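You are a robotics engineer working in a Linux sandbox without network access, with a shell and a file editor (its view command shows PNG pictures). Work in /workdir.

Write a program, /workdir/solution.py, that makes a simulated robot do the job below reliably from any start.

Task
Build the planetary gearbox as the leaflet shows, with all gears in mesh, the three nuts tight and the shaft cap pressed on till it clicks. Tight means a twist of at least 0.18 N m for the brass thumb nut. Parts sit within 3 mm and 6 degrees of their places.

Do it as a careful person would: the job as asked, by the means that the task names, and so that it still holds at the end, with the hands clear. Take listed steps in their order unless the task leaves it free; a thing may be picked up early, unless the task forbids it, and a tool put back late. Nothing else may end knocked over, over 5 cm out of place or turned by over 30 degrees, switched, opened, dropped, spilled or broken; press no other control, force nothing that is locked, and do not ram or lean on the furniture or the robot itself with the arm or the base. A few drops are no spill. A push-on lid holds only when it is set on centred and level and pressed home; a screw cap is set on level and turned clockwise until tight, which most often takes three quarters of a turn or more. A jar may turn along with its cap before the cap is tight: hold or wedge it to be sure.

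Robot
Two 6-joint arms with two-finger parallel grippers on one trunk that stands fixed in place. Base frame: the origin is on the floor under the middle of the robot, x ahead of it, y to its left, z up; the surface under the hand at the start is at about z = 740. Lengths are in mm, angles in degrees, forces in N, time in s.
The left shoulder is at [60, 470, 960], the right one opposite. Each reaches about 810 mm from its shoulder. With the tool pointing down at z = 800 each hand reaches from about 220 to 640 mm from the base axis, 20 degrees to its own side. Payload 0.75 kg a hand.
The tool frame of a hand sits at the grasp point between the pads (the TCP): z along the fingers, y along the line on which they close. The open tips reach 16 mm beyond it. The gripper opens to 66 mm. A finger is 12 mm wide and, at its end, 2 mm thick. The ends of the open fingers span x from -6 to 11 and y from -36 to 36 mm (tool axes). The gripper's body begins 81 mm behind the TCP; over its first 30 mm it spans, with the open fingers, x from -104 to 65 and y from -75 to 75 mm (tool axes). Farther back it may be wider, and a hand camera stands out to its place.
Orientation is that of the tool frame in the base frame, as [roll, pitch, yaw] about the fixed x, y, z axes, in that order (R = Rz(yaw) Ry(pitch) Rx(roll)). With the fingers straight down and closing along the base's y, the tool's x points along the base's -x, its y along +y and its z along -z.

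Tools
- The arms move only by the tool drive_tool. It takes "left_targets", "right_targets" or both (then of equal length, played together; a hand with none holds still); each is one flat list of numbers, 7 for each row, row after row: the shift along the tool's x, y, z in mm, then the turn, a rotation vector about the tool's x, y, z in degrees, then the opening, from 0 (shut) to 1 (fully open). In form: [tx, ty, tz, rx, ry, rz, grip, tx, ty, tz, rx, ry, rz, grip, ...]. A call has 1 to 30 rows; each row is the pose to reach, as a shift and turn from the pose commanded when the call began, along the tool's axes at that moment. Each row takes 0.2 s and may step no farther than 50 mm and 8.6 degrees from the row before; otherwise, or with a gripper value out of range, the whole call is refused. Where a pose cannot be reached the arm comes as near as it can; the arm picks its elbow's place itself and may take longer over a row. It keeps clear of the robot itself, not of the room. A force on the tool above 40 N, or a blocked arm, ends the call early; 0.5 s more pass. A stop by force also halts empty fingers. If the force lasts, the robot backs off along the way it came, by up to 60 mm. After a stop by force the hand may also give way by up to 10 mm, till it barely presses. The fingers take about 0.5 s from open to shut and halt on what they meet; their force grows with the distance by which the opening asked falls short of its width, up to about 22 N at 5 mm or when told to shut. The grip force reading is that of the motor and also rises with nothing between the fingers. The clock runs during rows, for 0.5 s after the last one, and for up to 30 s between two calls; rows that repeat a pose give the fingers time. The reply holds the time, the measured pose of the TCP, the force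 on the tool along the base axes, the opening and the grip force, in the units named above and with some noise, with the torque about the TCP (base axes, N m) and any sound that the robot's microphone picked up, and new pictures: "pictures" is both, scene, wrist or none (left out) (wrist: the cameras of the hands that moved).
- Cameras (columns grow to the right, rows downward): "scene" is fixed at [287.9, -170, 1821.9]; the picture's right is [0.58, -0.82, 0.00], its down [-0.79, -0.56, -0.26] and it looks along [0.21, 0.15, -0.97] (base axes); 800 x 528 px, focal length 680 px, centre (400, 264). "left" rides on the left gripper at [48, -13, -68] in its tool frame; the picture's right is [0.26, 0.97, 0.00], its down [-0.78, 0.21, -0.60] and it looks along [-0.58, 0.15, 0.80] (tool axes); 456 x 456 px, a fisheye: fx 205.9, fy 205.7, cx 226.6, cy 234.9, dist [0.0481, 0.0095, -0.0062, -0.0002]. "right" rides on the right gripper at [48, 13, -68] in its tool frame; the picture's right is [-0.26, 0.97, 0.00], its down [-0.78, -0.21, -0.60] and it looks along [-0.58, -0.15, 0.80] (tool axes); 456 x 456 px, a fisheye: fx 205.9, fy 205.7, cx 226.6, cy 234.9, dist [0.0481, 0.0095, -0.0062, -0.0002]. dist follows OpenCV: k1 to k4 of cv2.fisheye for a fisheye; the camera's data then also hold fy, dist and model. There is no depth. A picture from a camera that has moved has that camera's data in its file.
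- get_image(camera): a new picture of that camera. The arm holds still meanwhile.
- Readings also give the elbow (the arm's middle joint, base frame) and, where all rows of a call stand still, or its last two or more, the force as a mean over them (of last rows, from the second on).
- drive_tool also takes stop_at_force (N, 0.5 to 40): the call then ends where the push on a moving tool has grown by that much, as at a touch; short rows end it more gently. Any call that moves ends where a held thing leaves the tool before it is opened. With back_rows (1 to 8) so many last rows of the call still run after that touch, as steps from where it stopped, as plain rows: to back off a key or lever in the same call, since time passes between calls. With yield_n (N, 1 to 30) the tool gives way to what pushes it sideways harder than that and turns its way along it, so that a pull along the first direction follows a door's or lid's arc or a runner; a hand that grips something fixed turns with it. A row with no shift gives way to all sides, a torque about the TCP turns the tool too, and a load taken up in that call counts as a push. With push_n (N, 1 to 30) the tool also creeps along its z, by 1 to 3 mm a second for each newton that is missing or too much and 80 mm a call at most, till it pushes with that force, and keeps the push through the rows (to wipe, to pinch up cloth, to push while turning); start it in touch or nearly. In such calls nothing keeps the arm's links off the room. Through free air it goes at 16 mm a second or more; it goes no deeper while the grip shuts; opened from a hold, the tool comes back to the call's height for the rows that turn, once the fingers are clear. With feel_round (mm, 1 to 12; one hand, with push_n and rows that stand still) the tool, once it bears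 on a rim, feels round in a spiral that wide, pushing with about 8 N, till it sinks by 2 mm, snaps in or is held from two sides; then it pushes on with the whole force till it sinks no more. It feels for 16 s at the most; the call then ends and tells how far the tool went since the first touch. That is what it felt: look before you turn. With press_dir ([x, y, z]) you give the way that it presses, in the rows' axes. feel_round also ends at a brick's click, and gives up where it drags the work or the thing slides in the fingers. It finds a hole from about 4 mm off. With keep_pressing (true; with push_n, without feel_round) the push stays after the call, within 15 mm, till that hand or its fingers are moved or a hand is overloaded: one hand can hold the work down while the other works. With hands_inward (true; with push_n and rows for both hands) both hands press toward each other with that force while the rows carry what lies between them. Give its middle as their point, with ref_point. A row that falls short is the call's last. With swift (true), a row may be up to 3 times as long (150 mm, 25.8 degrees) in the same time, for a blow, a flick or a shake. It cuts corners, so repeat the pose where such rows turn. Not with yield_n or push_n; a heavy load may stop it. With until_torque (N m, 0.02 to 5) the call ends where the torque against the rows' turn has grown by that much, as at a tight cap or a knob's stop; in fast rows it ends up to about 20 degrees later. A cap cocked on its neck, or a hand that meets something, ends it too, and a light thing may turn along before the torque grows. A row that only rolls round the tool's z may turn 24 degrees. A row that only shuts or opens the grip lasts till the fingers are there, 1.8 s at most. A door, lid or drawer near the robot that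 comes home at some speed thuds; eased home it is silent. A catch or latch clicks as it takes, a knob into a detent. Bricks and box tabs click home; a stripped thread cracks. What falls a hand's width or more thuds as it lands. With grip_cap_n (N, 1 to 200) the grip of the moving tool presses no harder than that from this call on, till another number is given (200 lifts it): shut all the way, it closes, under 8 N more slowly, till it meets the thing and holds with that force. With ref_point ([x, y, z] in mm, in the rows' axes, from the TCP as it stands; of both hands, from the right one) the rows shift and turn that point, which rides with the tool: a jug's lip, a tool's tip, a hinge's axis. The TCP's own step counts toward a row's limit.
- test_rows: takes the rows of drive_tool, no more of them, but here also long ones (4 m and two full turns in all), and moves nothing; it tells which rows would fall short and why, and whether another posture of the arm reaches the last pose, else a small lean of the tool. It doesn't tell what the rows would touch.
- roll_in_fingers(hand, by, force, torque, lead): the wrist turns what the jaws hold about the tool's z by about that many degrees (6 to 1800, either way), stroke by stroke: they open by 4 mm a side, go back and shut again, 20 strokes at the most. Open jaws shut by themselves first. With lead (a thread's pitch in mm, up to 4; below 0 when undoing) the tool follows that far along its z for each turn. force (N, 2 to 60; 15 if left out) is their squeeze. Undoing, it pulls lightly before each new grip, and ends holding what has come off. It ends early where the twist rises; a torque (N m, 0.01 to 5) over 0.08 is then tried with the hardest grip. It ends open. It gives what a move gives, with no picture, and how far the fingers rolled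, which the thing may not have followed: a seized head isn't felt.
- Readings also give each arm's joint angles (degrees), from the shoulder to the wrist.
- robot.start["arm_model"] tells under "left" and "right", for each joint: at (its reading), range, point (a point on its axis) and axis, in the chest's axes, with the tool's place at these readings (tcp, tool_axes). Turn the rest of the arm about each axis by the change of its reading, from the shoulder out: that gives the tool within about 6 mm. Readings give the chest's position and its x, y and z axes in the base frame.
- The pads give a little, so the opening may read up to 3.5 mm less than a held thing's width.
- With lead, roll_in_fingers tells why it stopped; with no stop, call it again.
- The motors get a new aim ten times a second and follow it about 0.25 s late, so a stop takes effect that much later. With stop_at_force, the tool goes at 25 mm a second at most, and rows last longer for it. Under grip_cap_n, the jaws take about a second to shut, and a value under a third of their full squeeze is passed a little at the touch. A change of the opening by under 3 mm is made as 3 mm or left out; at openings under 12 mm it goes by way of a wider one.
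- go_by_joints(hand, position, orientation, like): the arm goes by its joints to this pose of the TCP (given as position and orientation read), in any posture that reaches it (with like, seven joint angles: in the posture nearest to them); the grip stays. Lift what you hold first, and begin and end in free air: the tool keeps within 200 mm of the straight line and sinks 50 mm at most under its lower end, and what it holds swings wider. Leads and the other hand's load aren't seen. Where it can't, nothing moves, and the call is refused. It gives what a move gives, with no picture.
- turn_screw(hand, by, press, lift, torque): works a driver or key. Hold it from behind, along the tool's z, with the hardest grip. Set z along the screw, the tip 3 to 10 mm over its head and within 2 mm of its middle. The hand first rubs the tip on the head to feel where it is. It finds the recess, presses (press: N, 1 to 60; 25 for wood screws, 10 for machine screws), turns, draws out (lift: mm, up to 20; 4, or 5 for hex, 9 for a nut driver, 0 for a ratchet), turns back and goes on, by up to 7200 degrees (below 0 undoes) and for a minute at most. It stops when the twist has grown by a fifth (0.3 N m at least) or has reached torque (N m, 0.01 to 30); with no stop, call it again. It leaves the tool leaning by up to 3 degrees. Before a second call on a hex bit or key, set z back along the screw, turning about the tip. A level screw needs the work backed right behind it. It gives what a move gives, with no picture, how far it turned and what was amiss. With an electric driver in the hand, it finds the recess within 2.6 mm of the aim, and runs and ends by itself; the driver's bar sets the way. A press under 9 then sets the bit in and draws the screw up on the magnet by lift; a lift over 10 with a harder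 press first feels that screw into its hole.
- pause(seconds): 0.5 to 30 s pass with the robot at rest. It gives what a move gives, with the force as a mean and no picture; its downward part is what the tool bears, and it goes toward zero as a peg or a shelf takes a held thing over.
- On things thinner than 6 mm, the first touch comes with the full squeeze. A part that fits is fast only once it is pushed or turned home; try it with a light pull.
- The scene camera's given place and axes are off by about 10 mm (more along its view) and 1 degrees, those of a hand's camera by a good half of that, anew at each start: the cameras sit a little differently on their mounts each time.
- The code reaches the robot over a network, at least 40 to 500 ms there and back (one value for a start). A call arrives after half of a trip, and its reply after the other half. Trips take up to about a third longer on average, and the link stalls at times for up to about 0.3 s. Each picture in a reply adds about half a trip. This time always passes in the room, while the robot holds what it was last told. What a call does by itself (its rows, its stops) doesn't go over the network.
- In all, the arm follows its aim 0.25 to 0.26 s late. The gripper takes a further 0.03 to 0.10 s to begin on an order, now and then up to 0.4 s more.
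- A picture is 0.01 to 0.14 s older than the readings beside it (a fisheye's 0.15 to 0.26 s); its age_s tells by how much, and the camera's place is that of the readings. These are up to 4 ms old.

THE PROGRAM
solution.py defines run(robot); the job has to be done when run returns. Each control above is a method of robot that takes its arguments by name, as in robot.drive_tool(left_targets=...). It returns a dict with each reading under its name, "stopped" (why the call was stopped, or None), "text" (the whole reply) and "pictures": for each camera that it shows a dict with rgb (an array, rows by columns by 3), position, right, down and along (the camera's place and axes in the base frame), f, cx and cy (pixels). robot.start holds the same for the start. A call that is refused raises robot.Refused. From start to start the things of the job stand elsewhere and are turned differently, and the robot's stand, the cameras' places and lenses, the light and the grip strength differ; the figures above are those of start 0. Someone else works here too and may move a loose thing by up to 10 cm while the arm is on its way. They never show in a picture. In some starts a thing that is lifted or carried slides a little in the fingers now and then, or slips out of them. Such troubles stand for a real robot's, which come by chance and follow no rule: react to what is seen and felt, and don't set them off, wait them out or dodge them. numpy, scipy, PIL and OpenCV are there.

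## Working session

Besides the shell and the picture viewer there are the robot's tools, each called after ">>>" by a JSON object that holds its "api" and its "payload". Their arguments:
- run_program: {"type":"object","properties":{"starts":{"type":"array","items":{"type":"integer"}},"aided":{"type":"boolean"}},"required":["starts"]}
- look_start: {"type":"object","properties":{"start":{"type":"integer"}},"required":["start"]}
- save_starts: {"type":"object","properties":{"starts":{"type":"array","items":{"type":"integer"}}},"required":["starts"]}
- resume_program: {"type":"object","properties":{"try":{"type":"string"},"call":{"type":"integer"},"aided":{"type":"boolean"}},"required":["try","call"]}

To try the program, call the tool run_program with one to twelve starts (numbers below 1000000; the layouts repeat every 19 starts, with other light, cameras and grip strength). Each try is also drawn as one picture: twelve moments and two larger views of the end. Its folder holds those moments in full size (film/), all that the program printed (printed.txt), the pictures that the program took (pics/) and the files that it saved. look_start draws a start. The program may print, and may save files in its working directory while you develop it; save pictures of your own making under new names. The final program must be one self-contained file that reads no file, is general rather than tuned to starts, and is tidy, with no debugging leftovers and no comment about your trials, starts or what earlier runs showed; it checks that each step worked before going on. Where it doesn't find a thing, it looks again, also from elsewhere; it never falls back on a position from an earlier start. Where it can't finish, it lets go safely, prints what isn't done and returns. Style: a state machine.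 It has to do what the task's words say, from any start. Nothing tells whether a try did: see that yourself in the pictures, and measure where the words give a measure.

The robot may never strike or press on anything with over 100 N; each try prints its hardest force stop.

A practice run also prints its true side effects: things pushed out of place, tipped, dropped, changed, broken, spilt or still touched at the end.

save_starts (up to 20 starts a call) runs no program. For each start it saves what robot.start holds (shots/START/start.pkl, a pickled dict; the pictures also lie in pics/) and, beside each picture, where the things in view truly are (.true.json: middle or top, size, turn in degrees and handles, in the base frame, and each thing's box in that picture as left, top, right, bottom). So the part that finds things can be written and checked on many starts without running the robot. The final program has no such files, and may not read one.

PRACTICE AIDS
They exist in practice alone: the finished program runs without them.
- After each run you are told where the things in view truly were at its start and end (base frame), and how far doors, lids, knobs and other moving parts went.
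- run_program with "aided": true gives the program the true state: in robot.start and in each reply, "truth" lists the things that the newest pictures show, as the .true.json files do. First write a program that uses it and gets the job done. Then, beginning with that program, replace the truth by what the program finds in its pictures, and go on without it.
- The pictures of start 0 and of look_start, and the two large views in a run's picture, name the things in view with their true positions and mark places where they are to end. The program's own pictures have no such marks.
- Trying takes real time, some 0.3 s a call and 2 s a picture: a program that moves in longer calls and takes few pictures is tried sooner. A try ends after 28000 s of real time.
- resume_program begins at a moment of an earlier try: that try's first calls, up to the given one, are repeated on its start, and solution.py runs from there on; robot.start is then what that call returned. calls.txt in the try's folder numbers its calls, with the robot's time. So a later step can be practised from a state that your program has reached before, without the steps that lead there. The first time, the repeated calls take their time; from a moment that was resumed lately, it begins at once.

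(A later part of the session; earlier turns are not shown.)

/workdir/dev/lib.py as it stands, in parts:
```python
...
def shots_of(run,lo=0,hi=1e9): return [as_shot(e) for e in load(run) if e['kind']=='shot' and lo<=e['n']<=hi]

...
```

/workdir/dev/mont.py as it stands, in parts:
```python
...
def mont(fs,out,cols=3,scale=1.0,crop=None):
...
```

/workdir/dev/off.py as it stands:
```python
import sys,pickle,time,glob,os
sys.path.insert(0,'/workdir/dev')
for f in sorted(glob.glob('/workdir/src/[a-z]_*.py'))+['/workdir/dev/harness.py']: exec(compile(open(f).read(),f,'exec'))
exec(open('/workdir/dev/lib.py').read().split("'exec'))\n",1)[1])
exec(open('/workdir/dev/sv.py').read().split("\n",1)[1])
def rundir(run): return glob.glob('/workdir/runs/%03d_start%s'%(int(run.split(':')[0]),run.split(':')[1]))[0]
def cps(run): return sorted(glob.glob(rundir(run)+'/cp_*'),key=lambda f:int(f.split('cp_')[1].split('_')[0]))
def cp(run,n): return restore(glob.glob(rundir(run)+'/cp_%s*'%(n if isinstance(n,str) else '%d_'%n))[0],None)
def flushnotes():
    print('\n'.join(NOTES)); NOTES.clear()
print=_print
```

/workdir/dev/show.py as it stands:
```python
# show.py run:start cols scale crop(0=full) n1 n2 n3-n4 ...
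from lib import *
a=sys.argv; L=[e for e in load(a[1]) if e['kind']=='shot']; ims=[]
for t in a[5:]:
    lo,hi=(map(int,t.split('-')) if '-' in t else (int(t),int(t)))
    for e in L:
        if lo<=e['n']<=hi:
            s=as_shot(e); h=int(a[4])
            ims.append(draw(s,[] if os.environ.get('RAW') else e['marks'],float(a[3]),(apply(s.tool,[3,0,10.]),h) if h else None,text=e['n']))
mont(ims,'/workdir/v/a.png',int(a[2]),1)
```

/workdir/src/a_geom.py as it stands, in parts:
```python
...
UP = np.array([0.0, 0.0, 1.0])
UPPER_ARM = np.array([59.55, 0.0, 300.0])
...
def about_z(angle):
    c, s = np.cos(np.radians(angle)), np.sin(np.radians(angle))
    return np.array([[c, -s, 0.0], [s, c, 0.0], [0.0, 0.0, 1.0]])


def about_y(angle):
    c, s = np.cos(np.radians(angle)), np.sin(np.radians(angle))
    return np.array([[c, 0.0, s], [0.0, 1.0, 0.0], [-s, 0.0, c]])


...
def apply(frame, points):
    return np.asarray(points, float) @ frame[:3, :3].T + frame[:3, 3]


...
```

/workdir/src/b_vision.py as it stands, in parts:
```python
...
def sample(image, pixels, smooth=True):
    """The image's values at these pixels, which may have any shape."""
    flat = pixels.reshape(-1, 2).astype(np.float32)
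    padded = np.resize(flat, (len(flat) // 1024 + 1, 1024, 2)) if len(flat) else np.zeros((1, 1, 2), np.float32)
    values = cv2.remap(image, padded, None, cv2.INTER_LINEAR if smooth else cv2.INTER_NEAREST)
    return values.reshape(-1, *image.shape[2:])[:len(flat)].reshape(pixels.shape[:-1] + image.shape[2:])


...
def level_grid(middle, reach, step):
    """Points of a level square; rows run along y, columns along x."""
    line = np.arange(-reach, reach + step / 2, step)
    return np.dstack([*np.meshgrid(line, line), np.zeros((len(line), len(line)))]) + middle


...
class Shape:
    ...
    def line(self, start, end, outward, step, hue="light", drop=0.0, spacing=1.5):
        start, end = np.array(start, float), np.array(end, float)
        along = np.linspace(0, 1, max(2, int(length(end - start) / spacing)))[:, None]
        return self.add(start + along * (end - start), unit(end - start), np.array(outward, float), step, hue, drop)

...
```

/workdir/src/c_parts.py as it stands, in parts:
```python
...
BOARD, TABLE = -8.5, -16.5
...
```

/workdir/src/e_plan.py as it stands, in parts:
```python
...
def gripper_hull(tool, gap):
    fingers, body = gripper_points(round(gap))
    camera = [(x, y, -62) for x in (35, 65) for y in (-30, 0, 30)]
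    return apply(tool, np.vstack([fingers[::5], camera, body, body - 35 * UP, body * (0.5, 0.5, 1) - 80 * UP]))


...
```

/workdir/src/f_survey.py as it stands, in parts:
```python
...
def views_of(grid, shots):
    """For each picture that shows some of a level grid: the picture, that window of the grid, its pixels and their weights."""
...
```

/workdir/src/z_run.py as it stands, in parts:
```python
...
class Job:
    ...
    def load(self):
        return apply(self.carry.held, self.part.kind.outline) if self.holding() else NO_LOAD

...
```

>>> {"api": "run_program", "payload": {"starts": [11,0]}}

```text
start 11: the program ran to its end; ended at 79 s after 526 calls; force stops 0; side effects: none; picture: runs/054_start11/film.png
truly, at the start (base frame, mm): steel dowel middle [430.0, 250.0, 763.0], turned -90.0 degrees; planet gear middle [440.0, 495.0, 759.0], turned -90.0 degrees; steel dowel middle [488.0, 250.0, 763.0], turned -90.0 degrees; planet gear middle [440.0, 420.0, 759.0], turned -90.0 degrees; steel dowel middle [670.0, 164.0, 763.0], turned -108.0 degrees; planet gear middle [351.0, 251.0, 747.0], turned 58.0 degrees; blue bearing middle [510.0, 500.0, 757.0], turned -90.0 degrees; blue bearing middle [510.0, 440.0, 757.0], turned -90.0 degrees; blue bearing middle [510.0, 380.0, 757.0], turned -90.0 degrees; blue bearing middle [510.0, 320.0, 757.0], turned -90.0 degrees; sun gear middle [640.0, 310.0, 780.0], turned -90.0 degrees; ring gear middle [695.0, 462.0, 757.0], turned -59.0 degrees; three-armed cover middle [601.0, -220.0, 761.0], turned -90.0 degrees; hand crank middle [635.0, -58.0, 765.0], turned -90.0 degrees; brass thumb nut middle [435.0, -149.0, 755.0], turned -2.0 degrees; brass thumb nut middle [435.0, -105.0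, 758.0], turned -90.0 degrees
truly, at the end (base frame, mm): steel dowel middle [430.0, 250.0, 763.0], turned -90.0 degrees; planet gear middle [440.0, 495.0, 759.0], turned -90.0 degrees; steel dowel middle [488.0, 250.0, 763.0], turned -90.0 degrees; planet gear middle [440.0, 420.0, 759.0], turned -90.0 degrees; steel dowel middle [670.0, 164.0, 763.0], turned -108.0 degrees; planet gear middle [351.0, 251.0, 747.0], turned 58.0 degrees; blue bearing middle [510.0, 500.0, 757.0], turned -90.0 degrees; blue bearing middle [510.0, 440.0, 757.0], turned -90.0 degrees; blue bearing middle [510.0, 380.0, 757.0], turned -90.0 degrees; blue bearing middle [510.0, 320.0, 757.0], turned -90.0 degrees; sun gear middle [640.0, 310.0, 780.0], turned -90.0 degrees; ring gear middle [695.0, 462.0, 757.0], turned -59.0 degrees; three-armed cover middle [601.0, -220.0, 761.0], turned -90.0 degrees; hand crank middle [635.0, -58.0, 765.0], turned -90.0 degrees; brass thumb nut middle [435.0, -149.0, 755.0], turned -2.0 degrees; brass thumb nut middle [435.0, -105.0, 758.0], turned -90.0 degrees
[] 0 setbacks calls 6 real 58 cpu 2

start 0: the program ran to its end; ended at 74 s after 526 calls; force stops 0; side effects: none; picture: runs/054_start0/film.png
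truly, at the start (base frame, mm): steel dowel middle [430.0, 150.0, 763.0], turned -90.0 degrees; planet gear middle [440.0, 395.0, 759.0], turned -90.0 degrees; steel dowel middle [488.0, 150.0, 763.0], turned -90.0 degrees; planet gear middle [445.0, 207.0, 755.0], turned -16.0 degrees; steel dowel middle [546.0, 150.0, 763.0], turned -90.0 degrees; planet gear middle [376.0, 145.0, 753.0], turned 53.0 degrees; blue bearing middle [510.0, 400.0, 757.0], turned -90.0 degrees; blue bearing middle [510.0, 340.0, 757.0], turned -90.0 degrees; blue bearing middle [510.0, 280.0, 757.0], turned -90.0 degrees; blue bearing middle [510.0, 220.0, 757.0], turned -90.0 degrees; sun gear middle [640.0, 210.0, 780.0], turned -90.0 degrees; ring gear middle [645.0, 360.0, 760.0], turned 148.0 degrees; three-armed cover middle [601.0, -320.0, 761.0], turned -90.0 degrees; hand crank middle [686.0, -87.0, 765.0], turned 92.0 degrees; brass thumb nut middle [435.0, -140.0, 758.0], turned -90.0 degrees; brass thumb nut middle [435.0, -205.0, 758.0], turned -90.0 degrees
truly, at the end (base frame, mm): steel dowel middle [430.0, 150.0, 763.0], turned -90.0 degrees; planet gear middle [440.0, 395.0, 759.0], turned -90.0 degrees; steel dowel middle [488.0, 150.0, 763.0], turned -90.0 degrees; planet gear middle [445.0, 207.0, 755.0], turned -16.0 degrees; steel dowel middle [546.0, 150.0, 763.0], turned -90.0 degrees; planet gear middle [376.0, 145.0, 753.0], turned 53.0 degrees; blue bearing middle [510.0, 400.0, 757.0], turned -90.0 degrees; blue bearing middle [510.0, 340.0, 757.0], turned -90.0 degrees; blue bearing middle [510.0, 280.0, 757.0], turned -90.0 degrees; blue bearing middle [510.0, 220.0, 757.0], turned -90.0 degrees; sun gear middle [640.0, 210.0, 780.0], turned -90.0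 degrees; ring gear middle [645.0, 360.0, 760.0], turned 148.0 degrees; three-armed cover middle [601.0, -320.0, 761.0], turned -90.0 degrees; hand crank middle [686.0, -87.0, 765.0], turned 92.0 degrees; brass thumb nut middle [435.0, -140.0, 758.0], turned -90.0 degrees; brass thumb nut middle [435.0, -205.0, 758.0], turned -90.0 degrees
[] 0 setbacks calls 6 real 57 cpu 2
```

```bash
cd /workdir/dev && python3 - <<'E'
from off import *
import re, collections
D=[]
for s in (11,0): D+=pickle.load(open('/workdir/runs/054_start%d/body.pkl'%s,'rb'))
print(collections.Counter(re.sub(r'[-\d.]+','#',d[3])[:150] for d in D).most_common(8))
X=[];Y=[]
for side,j,tool,text in D:
    if 'REFUSED' in text: continue
    X.append((side,j,tool)); Y.append('body' in text)
Y=np.array(Y); print(len(Y),Y.sum())
def pts(side,j,tool):
    sh=np.array([60,470*(1 if side=='left' else -1),960.])
    elbow=sh+about_z(j[0])@about_y(j[1])@UPPER_ARM
    return dict(elbow=elbow,wrist=apply(tool,[0,0,-200]),tcp=tool[:3,3],block=apply(tool,[-104,0,-96]),l=apply(tool,[0,75,-90]),r=apply(tool,[0,-75,-90]))
P=[pts(*x) for x in X]
for k in P[0]:
    A=np.array([p[k] for p in P])
    for name,v in (('x',A[:,0]),('rad',np.hypot(A[:,0],A[:,1]))):
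        th=np.sort(v); err=[((v<t)!=Y).sum() for t in th]; print(k,name,min(err),th[np.argmin(err)].round())
pickle.dump((X,Y),open('body.pk','wb'))
E
```

```text
[('every row is in reach', 943), ("left hand would fall short: row # (row #: the arm would meet the robot's body; short by # mm and # degrees; no clear posture reaches the last pose fro", 45), ("right hand would fall short: row # (row #: the arm would meet the robot's body; short by # mm and # degrees; no clear posture reaches the last pose fr", 22), ('left hand would fall short: row #, #, # (row #: joint # at its end (# is at the shoulder); short by # mm and # degrees; no clear posture reaches the l', 8), ('right hand would fall short: row #, #, # (row #: joint # at its end (# is at the shoulder); short by # mm and # degrees; no clear posture reaches the ', 6), ("right hand would fall short: row #, #, # (row #: the arm would meet the robot's body; short by # mm and # degrees; no clear posture reaches the last p", 6), ("left hand would fall short: row #, #, # (row #: the arm would meet the robot's body; short by # mm and # degrees; no clear posture reaches the last po", 4), ("left hand would fall short: row #, # (row #: the arm would meet the robot's body; short by # mm and # degrees; no clear posture reaches the last pose ", 2)]
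1040 80
elbow x 80 -43.0
elbow rad 76 258.0
wrist x 72 124.0
wrist rad 71 260.0
tcp x 76 231.0
tcp rad 79 224.0
block x 73 113.0
block rad 74 258.0
l x 52 174.0
l rad 71 179.0
r x 76 156.0
r rad 76 189.0
```

```bash
cd /workdir/dev && python3 - <<'E'
from off import *
X,Y=pickle.load(open('body.pk','rb'))
im=np.full((900,1500,3),255,np.uint8)
for k,(name,loc) in enumerate((('wrist',[0,0,-200]),('tcp',[0,0,0]),('block',[-104,0,-96]))):
    for (side,j,tool),y in zip(X,Y):
        p=apply(tool,loc); sg=1 if side=='left' else -1
        c=(0,0,255) if y else (150,150,150)
        cv2.circle(im,(int(500*k+20+p[0]),int(450-0.6*p[1]*sg-100)),3,c,-1)
        cv2.circle(im,(int(500*k+20+p[0]),int(880-(p[2]-720))),3,c,-1)
    for x in range(0,500,100): cv2.line(im,(500*k+20+x,0),(500*k+20+x,900),(200,220,200))
    cv2.line(im,(500*k,350),(500*k+500,350),(200,220,200))
cv2.imwrite('/workdir/v/a.png',im)
for (side,j,tool),y in list(zip(X,Y)):
    if y and tool[0,3]>290: print(side,j.round(),tool[:3,3].round(),apply(tool,[0,0,-200]).round())
E
```

```text
(no output)
```

View /workdir/v/a.png

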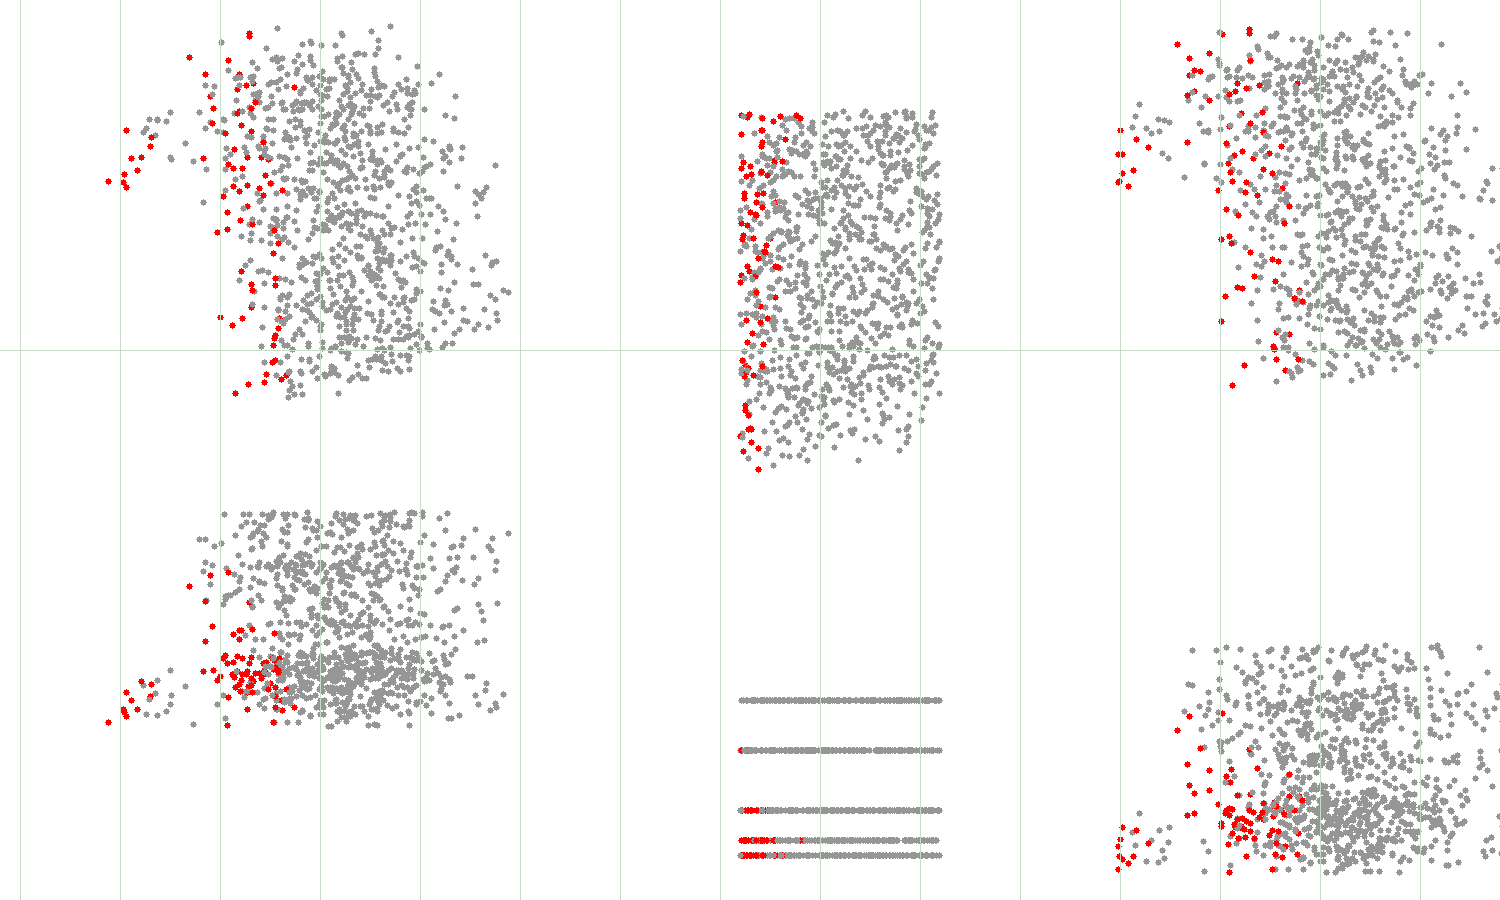

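```bash
cd /workdir/dev && python3 - <<'E'
from off import *
X,Y=pickle.load(open('body.pk','rb'))
sets={'hull':lambda t:gripper_hull(t,66),
 'simple':lambda t:apply(t,[(0,-36,16),(0,36,16),(-104,0,-96),(0,-75,-90),(0,75,-90),(65,0,-81),(0,0,-200)]),
 'simple2':lambda t:apply(t,[(0,-75,-90),(0,75,-90),(-104,0,-96),(0,0,0)])}
for name,f in sets.items():
    H=np.array([f(t) for _,_,t in X]); best=[]
    for X0 in range(120,260,5):
        for Z0 in range(800,1000,10):
            d=np.maximum(H[...,0]-X0,H[...,2]-Z0).min(1); best.append((((d<0)!=Y).sum(),X0,Z0,(Y&(d>0)).sum(),d[Y].max().round(),d[~Y].min().round()))
    print(name,sorted(best)[:4])
E
```

```text
hull [(np.int64(22), 175, 840, np.int64(5), np.float64(18.0), np.float64(-77.0)), (np.int64(23), 175, 830, np.int64(6), np.float64(24.0), np.float64(-67.0)), (np.int64(24), 175, 850, np.int64(5), np.float64(16.0), np.float64(-80.0)), (np.int64(28), 170, 840, np.int64(12), np.float64(23.0), np.float64(-75.0))]
simple [(np.int64(23), 175, 870, np.int64(10), np.float64(19.0), np.float64(-62.0)), (np.int64(24), 175, 880, np.int64(8), np.float64(19.0), np.float64(-62.0)), (np.int64(24), 175, 890, np.int64(7), np.float64(19.0), np.float64(-62.0)), (np.int64(24), 175, 900, np.int64(7), np.float64(16.0), np.float64(-62.0))]
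simple2 [(np.int64(23), 175, 870, np.int64(10), np.float64(46.0), np.float64(-62.0)), (np.int64(23), 175, 880, np.int64(8), np.float64(36.0), np.float64(-62.0)), (np.int64(23), 175, 890, np.int64(7), np.float64(27.0), np.float64(-62.0)), (np.int64(23), 175, 900, np.int64(7), np.float64(27.0), np.float64(-62.0))]
```

```bash
cd /workdir/dev && cat > bd.py <<'E'
from off import *
ims=[]
for s in (0,1,2,5,8,16):
    run='50:%d'%s
    n=int([c for c in cps(run) if 'survey' in c][0].split('cp_')[1].split('_')[0]); m=int([c for c in cps(run) if 'choose' in c][0].split('cp_')[1].split('_')[0])
    shots=shots_of(run,n+1,m)
    grid=level_grid(BOARD*UP,540,2.0)
    tot=np.zeros(grid.shape); w=np.full(grid.shape[:2],1e-3)
    for shot,window,pixels,near in views_of(grid,shots):
        k=cv2.erode(near,np.ones((5,5)))**2
        tot[window]+=k[...,None]*sample(shot.tint,pixels); w[window]+=k
    T=tot/w[...,None]
    v=T[...,0]-0.3*T[...,1]
    im=np.clip(128+v*900,0,255).astype(np.uint8)[::-1,110:420]
    ims.append(np.dstack([im]*3))
    t=shots[0].e['truth']; t=t['things'] if isinstance(t,dict) else t
    print([x for sh in shots for x in (sh.e['truth']['things'] if isinstance(sh.e['truth'],dict) else sh.e['truth']) if 'board' in x['name']][:1])
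mont(ims,'/workdir/v/a.png',6,1)
E
python3 bd.py
```

```text
[]
[]
[]
[]
[]
[]
```

View /workdir/v/a.png

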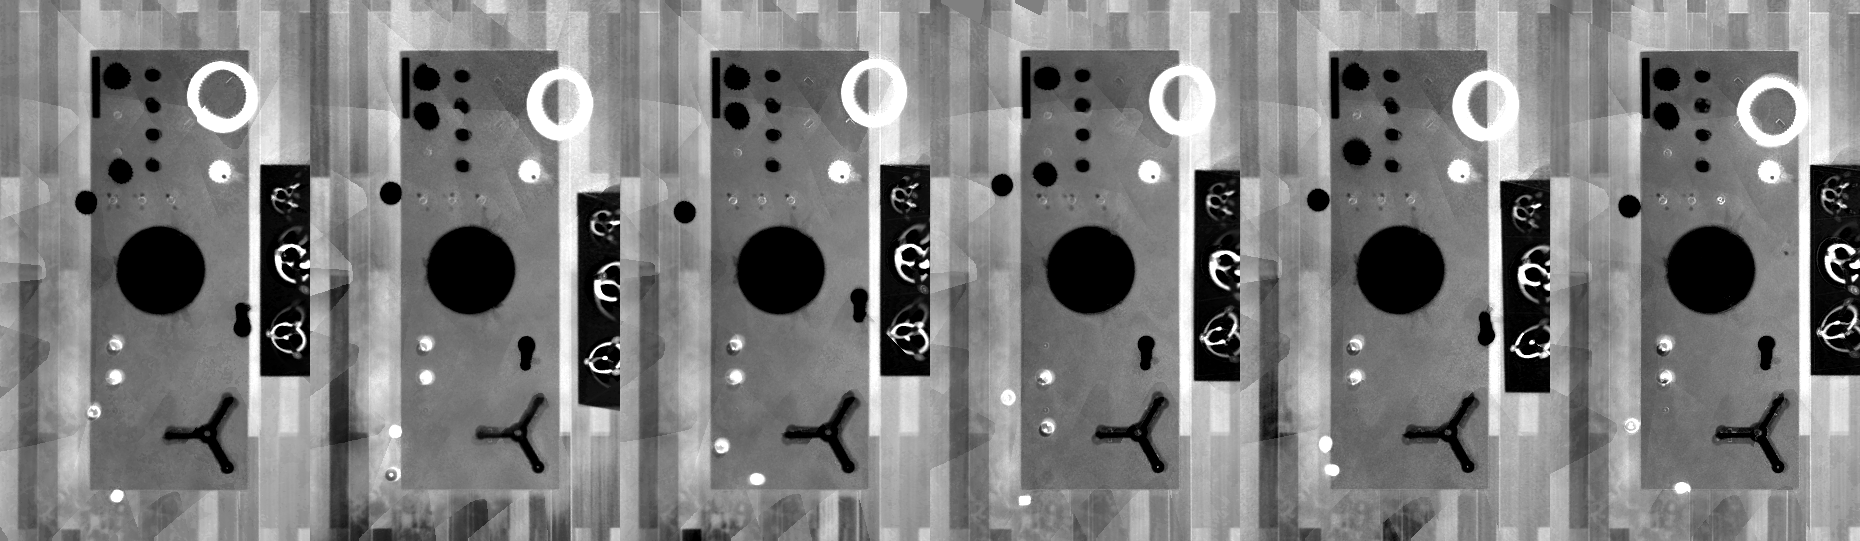

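```bash
cd /workdir && awk '$1>=690 && $1<=740' runs/050_start3/notes.txt | grep -v -e ' base ' -e seated | cut -c1-420; echo; awk '$1>=604 && $1<=634' runs/050_start7/notes.txt | grep -v -e ' base ' -e seated -e PRINT | cut -c1-200; cd dev; python3 show.py 50:3 5 1.3 140 690-738
```

```text
 691   result [ 0.04 -0.01  0.43] lean 0.15 yaw -3.52 0.96 235
 691 == tighten 14 right t 1304.9
 691 == advance 14 right t 1304.9
 691 == find_base 15 right t 1304.9
 692 == choose 15 right t 1307.4
 692 == locate 15 right t 1307.4
 695   measured [-183.95 -366.06   -3.04] lean 0.0 yaw 0.0 0.95 248
 695 == take 15 right t 1317.1
 695   carry right 5.57  [ 39. -64.  63.] lean 37 width 26 [ 13.  39. 102.  12.  76.  19.] [ 30.  61.  41.  34.  64. 113.]
 696   near [0.   1.55 0.89 0.03] 0.43 40 tool [ 2.82 -0.8  24.82]
 697   near [0.   0.56 0.11 0.02] 0.36 34 tool [ 0.45  0.32 10.36]
 701   beside -0.56
 702   gripped -0.56 24.4
 704   in hand [ 1.66  9.23 -0.34 -1.85  0.8   1.75] 0.65 58
 704 == hover 15 right t 1333.2
 705   in hand [ 3.28 18.06 -0.36 -1.56  0.03  0.45] 0.74 65
 707   in hand [ 1.76  9.14 -0.36 -2.07  0.19 -0.09] 0.73 65
 707 == insert 15 right t 1341.5
 707   lowered to -15.7 owed -0.0:
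 711 == check 15 right t 1347.7
 714   result [ 2.04 -2.35  8.03] lean 0.03 yaw -116.56 0.09 20
 714 PRINT nut: it is not in its seat
 714 !! it is not in its seat
 714 == search 15 right t 1353.9
 717   search 0.35@13,-112 0.30@57,103 0.27@-98,17
 717 == locate 15 right t 1361.0
 720   measured [  12.57 -114.14    7.81] lean 16.23 yaw 0.17 0.36 88
 720 PRINT nut: its edges do not show clearly
 720 !! its edges do not show clearly
 720 == search 15 right t 1367.9
 723   search 0.39@-90,31 0.18@217,-208 0.13@221,-42
 723 == locate 15 right t 1376.0
 729 PRINT nut: it has been moved
 729 !! it has been moved
 729 == locate 15 left t 1402.5
 735 PRINT nut: it has been moved
 735 !! it has been moved
 735 == locate 15 right t 1425.7
 738 PRINT nut: it has been moved
 738 !! it has been moved
 738 == locate 15 right t 1431.8

 604 == check 13 left t 1310.5
 607   result [-0.31 -0.02 -0.26] lean 0.22 yaw -11.25 0.88 205
 607 == tighten 13 left t 1317.9
 607 == advance 13 left t 1317.9
 607 == find_base 14 left t 1317.9
 608 == choose 14 left t 1320.9
 608 == locate 14 left t 1320.9
 611   measured [-138.07 -258.81    4.88] lean 0.0 yaw -0.0 0.49 127
 611 == take 14 left t 1330.5
 611   carry left 3.12  [-75.   0.  63.] lean 37 width 26 [ -61.   63.   49.  -10.   31. -163.] [-34.  30. 102. -54.  29. -95.]
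 612   near [0.   0.6  0.39 0.01] 0.34 32 tool [-2.16  0.5  21.9 ]
 612 !! it is not between the fingers
 612 == recover 14 left t 1334.5
 614 == locate 14 left t 1337.6
 617   measured [-138.2  -258.66    4.88] lean 0.0 yaw 0.03 0.51 130
 617 == take 14 left t 1344.5
 617   carry left 3.13  [-75.   0.  63.] lean 37 width 26 [ -61.   63.   49.  -10.   31. -163.] [-34.  30. 102. -54.  29. -95.]
 618   near [0.   0.16 0.58 0.01] 0.34 32 tool [-3.57  1.43 20.81]
 618 !! it is not between the fingers
 618 == recover 14 left t 1348.5
 620 == locate 14 left t 1351.6
 623   measured [-138.23 -258.8     4.63] lean 0.0 yaw 0.0 0.48 120
 623 == take 14 left t 1358.6
 623   carry left 3.12  [-75.   0.  63.] lean 37 width 26 [ -61.   63.   49.  -10.   31. -163.] [-34.  30. 102. -54.  29. -95.]
 624   near [0.   0.28 0.46 0.01] 0.3 28 tool [-3.09  2.95 18.05]
 624 !! it is not between the fingers
 624 == recover 14 left t 1362.7
 626 == locate 14 left t 1365.8
 629   measured [-138.09 -259.04    4.19] lean 11.82 yaw -0.14 0.5 127
 629 == take 14 left t 1372.8
 629   carry left 3.52  [-75.   0.  63.] lean 33 width 26 [-68.  62.  55.  41.  26. 127.] [-55.  38.  85.  41.  53.  83.]
 631   near [ 0.   -0.23 -0.28  0.01] 0.47 44 tool [ 1.36 -3.93 24.43]
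 632   near [ 0.   -0.19  0.26 -0.05] 0.49 46 tool [ 2.76 -2.09 11.89]
```

View /workdir/v/a.png

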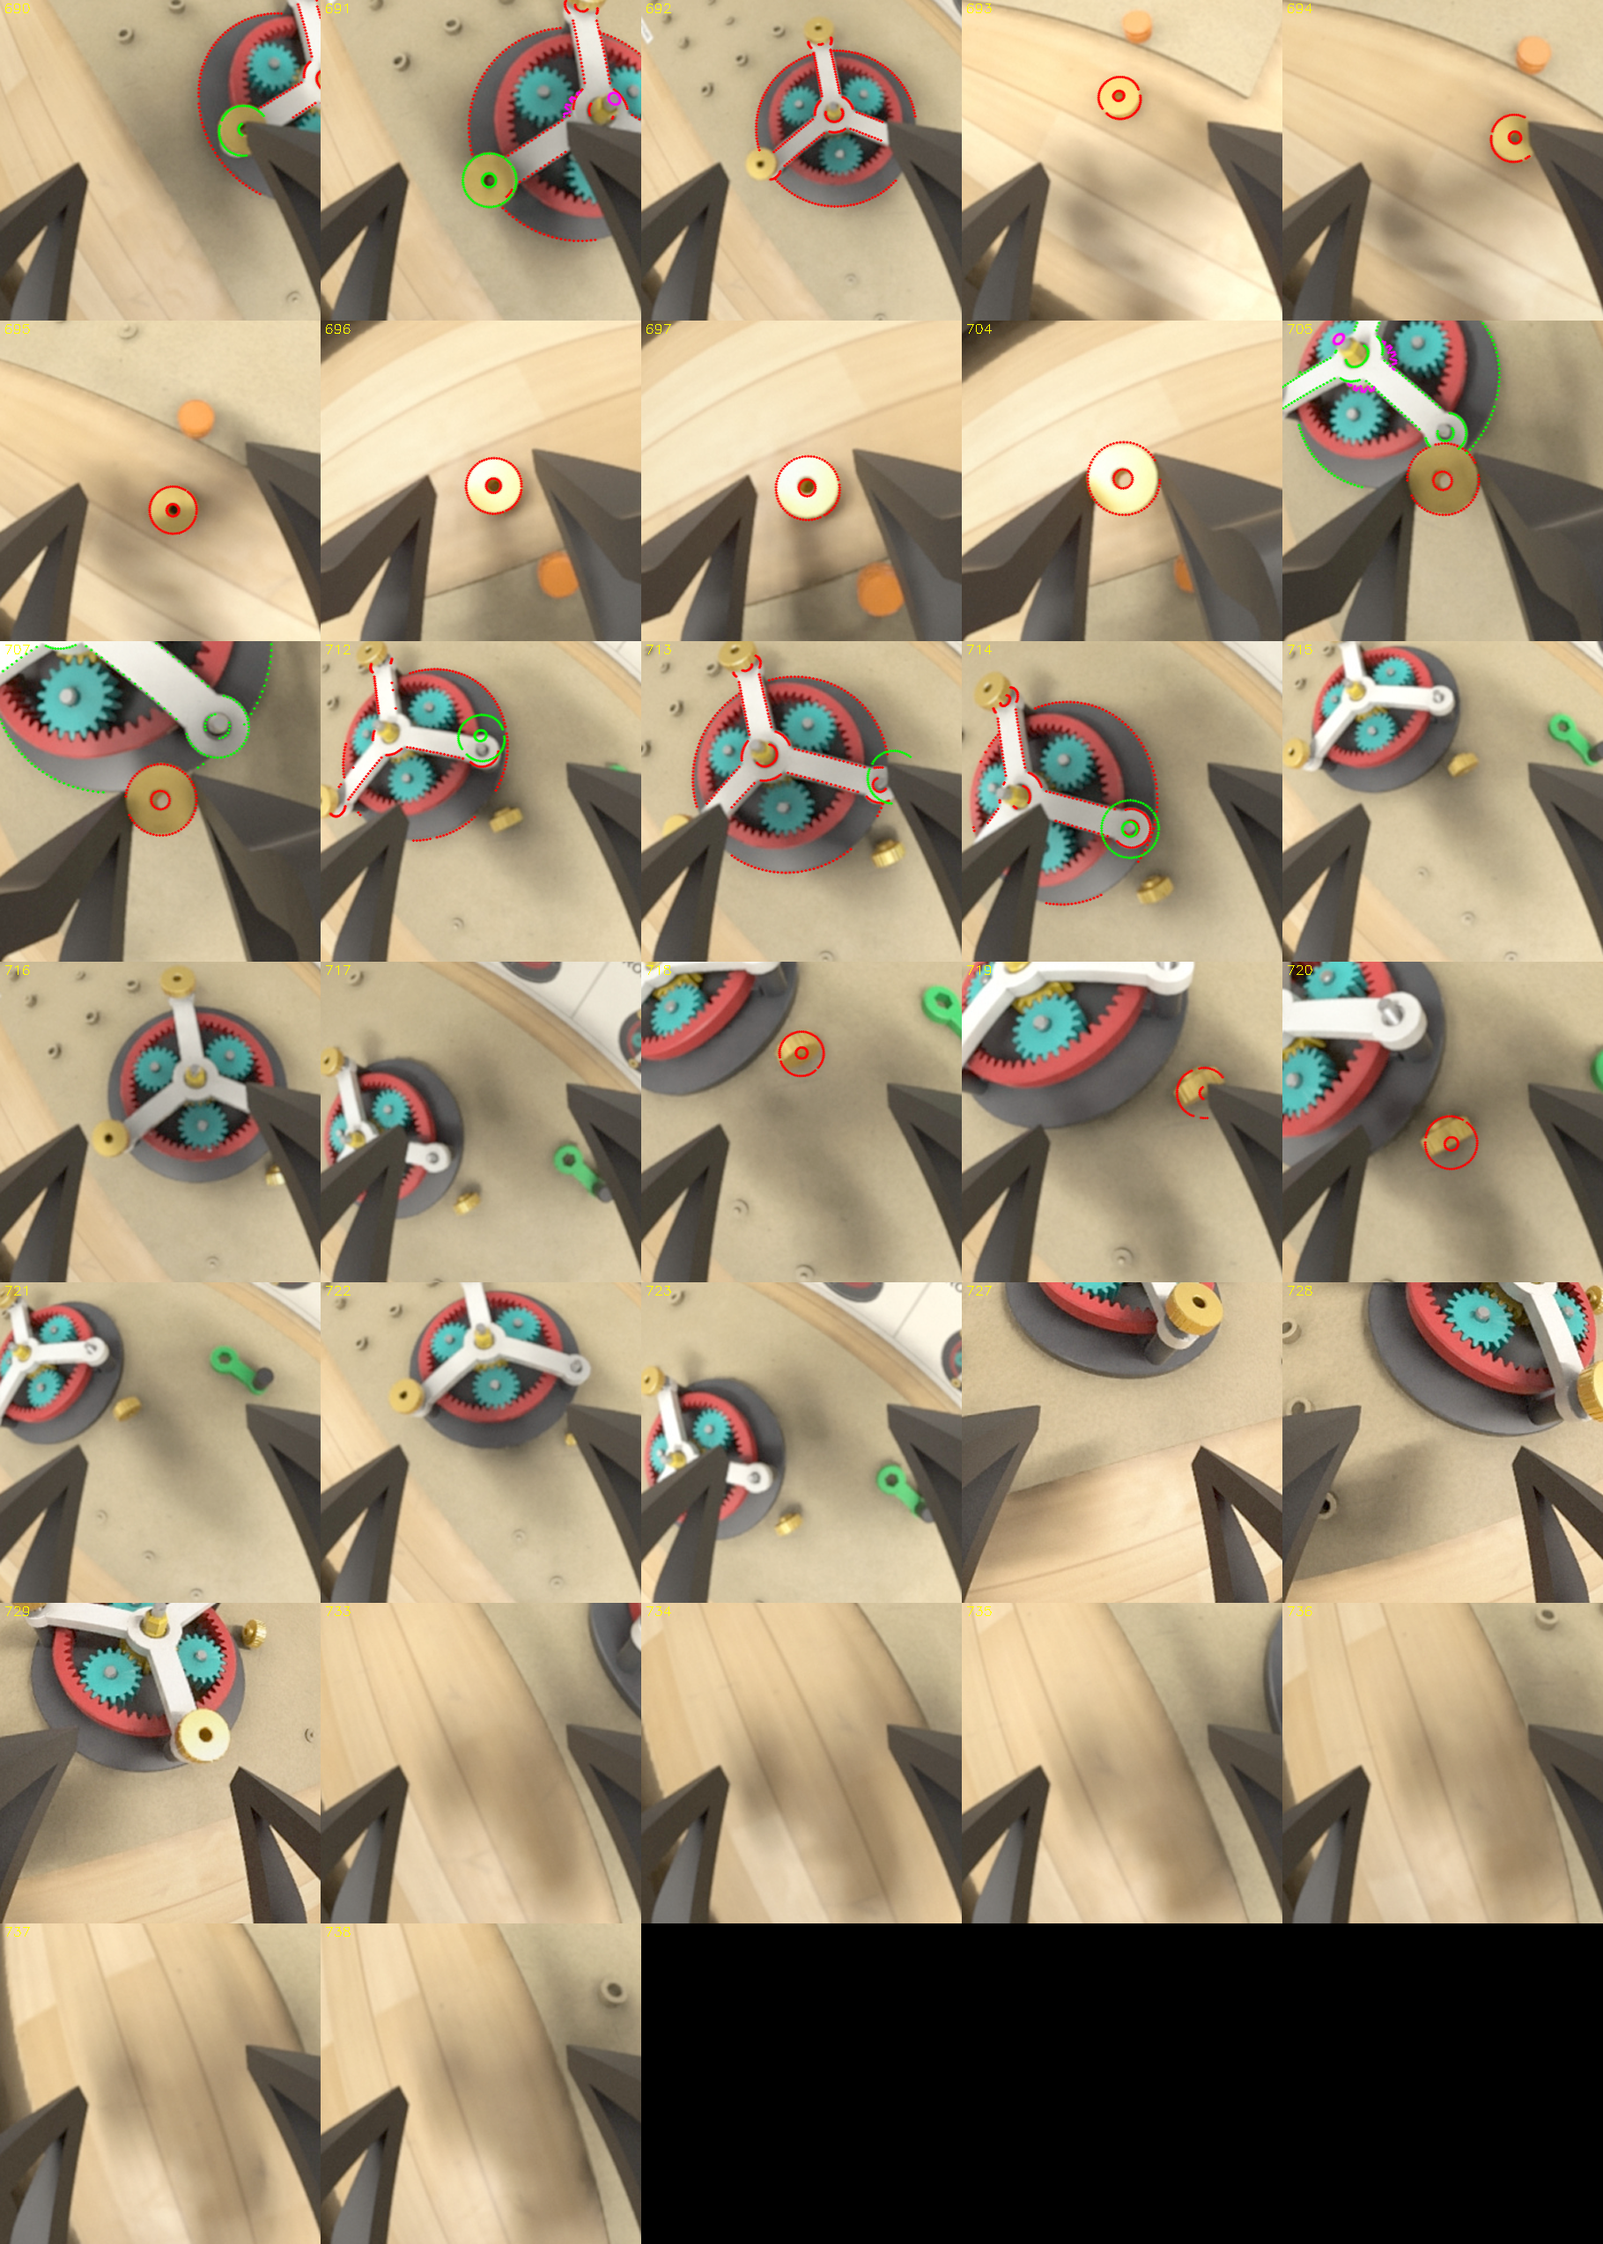

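```bash
cd /workdir && awk '$1>=455 && $1<=575' runs/050_start5/notes.txt | grep -v -e ' base ' -e seated -e PRINT -e near | cut -c1-330; cd dev; python3 show.py 50:7 6 2.2 60 609-612 615-618 629-640
```

```text
 455   in hand [ 0.67 -0.24  0.56  0.08 -0.56  2.42] 0.73 108
 457   in hand [ 1.58  0.15  0.41  0.13 -0.61  2.57] 1.0 147
 457 == insert 10 left t 843.8
 477   lowered to 9.0 owed 7.9: 16.3(-1.2 1.3) 16.0(-0.6 0.0) 15.6(-0.0 -1.2) 14.9(-0.0 -0.1) 14.7(-0.2 -0.1) 14.6(-0.4 -0.1) 14.2(-1.7 0.5) J 11.1(1.8 -1.2) 10.9(-0.4 0.4) 10.4(-0.8 2.0) J 10.7(1.4 -0.1) J 10.3(1.0 1.4) J 9.7(0.3 2.5) J 9.6(1.2 1.0) J 9.7(1.1 0.4) J 9.4(0.1 1.7) J 9.2(0.5 1.1) J 9.0(0.5 0.8)
 479 == hover 10 left t 873.8
 480   in hand [ 2.47  0.24  0.48  0.24 -0.86  2.67] 0.83 122
 482   in hand [ 3.17  0.77  0.55  0.25 -0.91  2.6 ] 1.0 147
 482 == insert 10 left t 879.6
 498   lowered to 9.6 owed 8.8: 13.8(-0.2 0.2) 12.8(-1.0 0.3) 10.9(-0.5 0.0) 10.8(-1.0 0.4) J 10.6(0.7 0.5) J 10.4(0.5 0.9) J 10.3(0.5 1.4) J 10.0(0.8 1.4) J 9.8(1.3 1.2) J 9.7(0.6 0.8) J 9.4(0.8 1.0) J 9.5(0.2 1.3) J 9.8(-0.2 0.1) J 9.6(0.4 0.2)
 500 == hover 10 left t 907.7
 501   in hand [ 3.93  0.67  0.32  0.26 -1.11  2.57] 0.83 122
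 503   in hand [ 4.57  1.05  0.24  0.27 -1.13  2.57] 1.0 147
 503 == insert 10 left t 913.7
 521   lowered to 10.2 owed 8.4: 17.0(-0.6 0.8) 16.6(-1.0 0.2) 16.6(-1.8 0.4) 16.1(-0.4 0.1) 14.2(0.5 -0.7) 12.0(0.8 -0.9) 11.3(0.9 -0.2) 11.2(0.4 0.9) J 11.3(-1.7 2.3) J 11.1(-0.4 0.9) J 10.2(0.2 2.6) J 10.6(1.3 0.6) J 10.8(0.7 0.7) J 10.2(0.0 1.7) J 10.0(0.2 1.2) J 10.2(1.8 0.6)
 523 !! it does not go in
 523 == put_aside 10 left t 940.8
 523 == lay_down 10 left t 940.8
 524   in hand [ 4.93  0.75  0.14  0.14 -1.15  1.62] 0.97 143
 536   laid -10.5
 539 == locate 10 left t 958.6
 542   measured [-168.1  -110.94   -5.14] lean 0.0 yaw -3.99 0.9 359
 542 == take 10 left t 965.5
 542   carry left 3.4  [-18. -30.  31.] lean 28 width 39.5 [ -51.   43.   90.  -36.   28. -121.] [-30.  58.  50. -32.  70. -90.]
 549   beside 5.34
 556   beside 5.24
 567   beside 1.08
 568 !! stopped in row 1 (left hand): the force on the tool passed its limit at 40 N (the readings are from after the stop)
 568 == recover 10 left t 994.3
 570   in hand [ 0.34  0.13 -0.04 -0.51  1.28  1.05] 0.98 144
 570 == hover 10 left t 997.1
 571   in hand [ 0.15  0.6  -0.07 -0.38  1.07  2.24] 0.78 114
 573   in hand [ 0.06  0.72 -0.06 -0.28  1.12  3.02] 1.0 147
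 573 == insert 10 left t 1003.9
```

View /workdir/v/a.png

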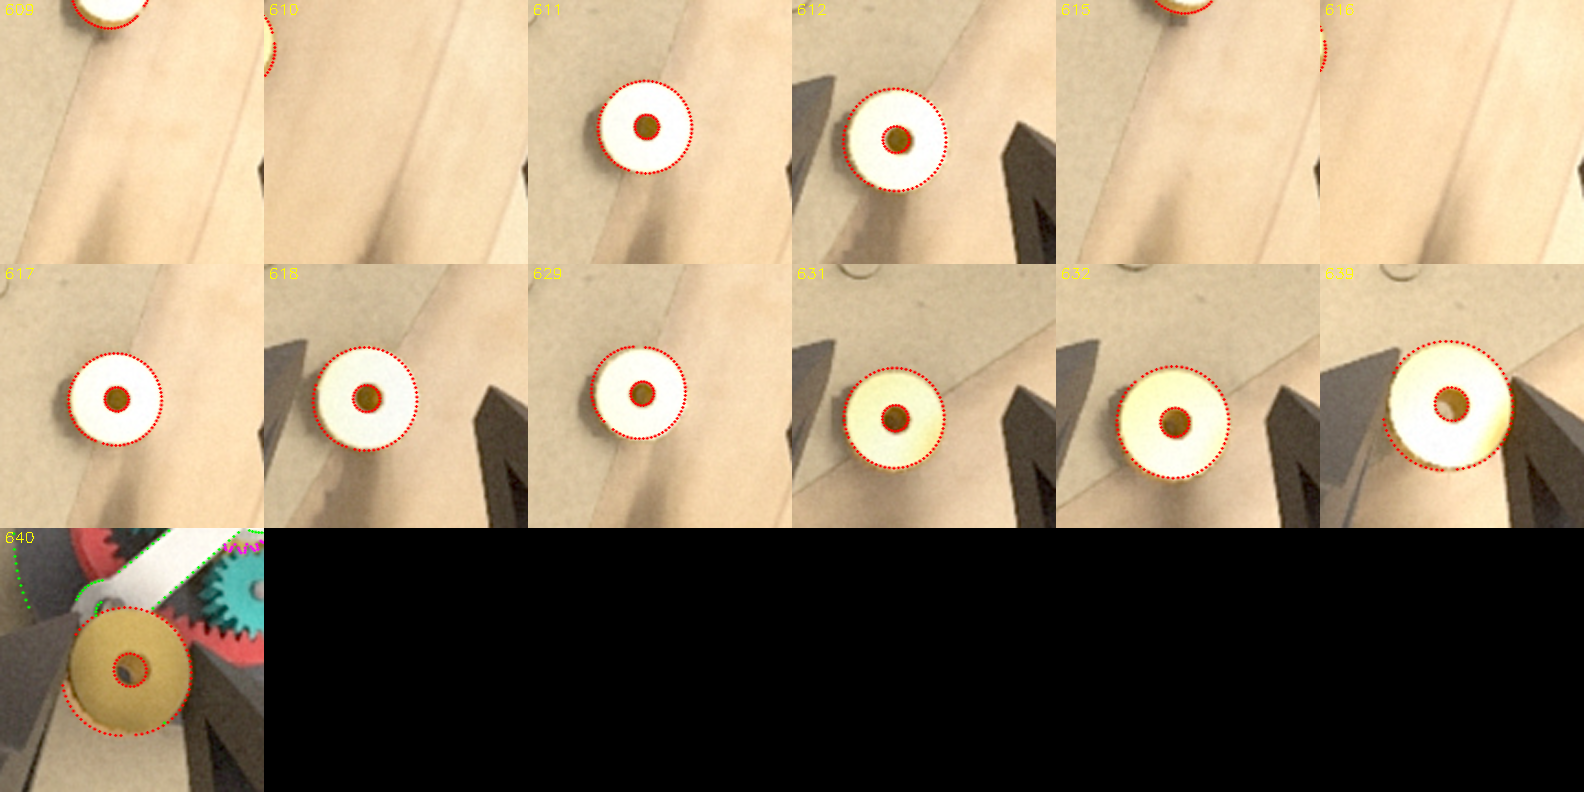

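```bash
cd /workdir && awk '$1>=480 && $1<=530' runs/050_start1/notes.txt | grep -v -e ' base ' -e seated -e PRINT -e near | cut -c1-200; grep -l "left the tool\|slipped" runs/0*/notes.txt; cd dev; python3 - <<'E'
from off import *
for e in load('50:1'):
    if e['kind']=='call' and 499<=e['n']<=503:
        r=e['r']; print(e['n'],len(e['k'].get('left_targets',[]))//7, r['t'], [l for l in r['text'].split('\n') if l.startswith(('heard','stopped'))][:3], r['left_position'], r['left_finger_gap'])
E
grep -h "moved" ../runs/04[6-9]*/notes.txt ../runs/05*/notes.txt | grep PRINT | wc -l; grep -c "has been moved\|not where it was" ../runs/048*/notes.txt ../runs/050*/notes.txt
```

```text
 483   lowered to 2.4 owed 3.3: 12.9(0.2 -0.4) J 11.6(0.6 -0.4) 10.9(0.6 -0.1) J 7.6(1.5 0.5) 6.9(0.4 0.4) J 7.4(-1.1 -0.9) J 5.5(0.7 0.4) J 5.9(-0.6 -0.5) J 4.5(0.8 0.8) J 5.1(-0.5 0.3) J 5.2(0.3 -0.
 486 == check 10 right t 875.4
 489   result [-0.77 -0.26 -0.87] lean 0.47 yaw 5.65 0.96 366
 489 == advance 10 right t 881.6
 489 == choose 11 right t 881.6
 489 == locate 11 right t 881.6
 494   measured [177.28 335.63   3.6 ] lean 9.57 yaw -1.41 0.83 780
 494 == take 11 left t 902.1
 494   carry left 22.98  [-1.  0. 29.] lean 37 width 12 [-11.  68.  35.  20.  57. 135.] [-42.  54.  62.  28.  33. 131.]
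 499   beside 0.3
 500   gripped 0.3 10.6
 502 !! stopped in row 3 (left hand): the held thing left the tool
 502 == recover 11 left t 913.8
 504 == search 11 left t 916.6
 508   search 0.57@174,343
 508 == locate 11 left t 932.0
 512   measured [176.81 341.46   3.4 ] lean 9.51 yaw 3.24 0.84 780
 512 == take 11 left t 947.6
 512   carry left 21.37  [-1.  0. 29.] lean 41 width 12 [ -9.  63.  47.  19.  43. 142.] [-42.  53.  67.  38.  28. 121.]
 517   beside -1.64
 518   gripped -1.64 10.8
 520   in hand [-0.21 -0.47 -2.02  0.18 -0.66  1.91] 0.81 182
 520 == hover 11 left t 958.8
 521   in hand [-0.21 -0.67 -2.11  0.15 -0.69  1.75] 0.83 185
 523   in hand [-0.09 -0.71 -2.03  0.17 -0.89  1.65] 0.82 183
 523 == insert 11 left t 966.6
runs/029_start0/notes.txt
runs/030_start0/notes.txt
runs/050_start1/notes.txt
499 1 909.5 [] [722.6, 398.5, 771.5] 26.0
500 1 910.5 [] [723.0, 398.5, 771.6] 10.6
501 5 912.2 [] [722.5, 398.9, 792.6] 10.6
502 3 913.8 ['stopped in row 3 (left hand): the held thing left the tool; the commanded pose is now the measured one'] [722.7, 398.3, 813.7] 0.0
503 1 915.2 [] [723.0, 398.7, 814.1] 6.1
6
../runs/048_start1/notes.txt:0
../runs/048_start14/notes.txt:2
../runs/048_start17/notes.txt:2
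../runs/048_start19/notes.txt:0
../runs/048_start5/notes.txt:4
../runs/048_start6/notes.txt:6
../runs/050_start0/notes.txt:0
../runs/050_start1/notes.txt:0
../runs/050_start11/notes.txt:0
../runs/050_start14/notes.txt:2
../runs/050_start15/notes.txt:0
../runs/050_start16/notes.txt:0
../runs/050_start2/notes.txt:0
../runs/050_start3/notes.txt:6
../runs/050_start4/notes.txt:0
../runs/050_start5/notes.txt:0
../runs/050_start7/notes.txt:0
../runs/050_start8/notes.txt:6
```

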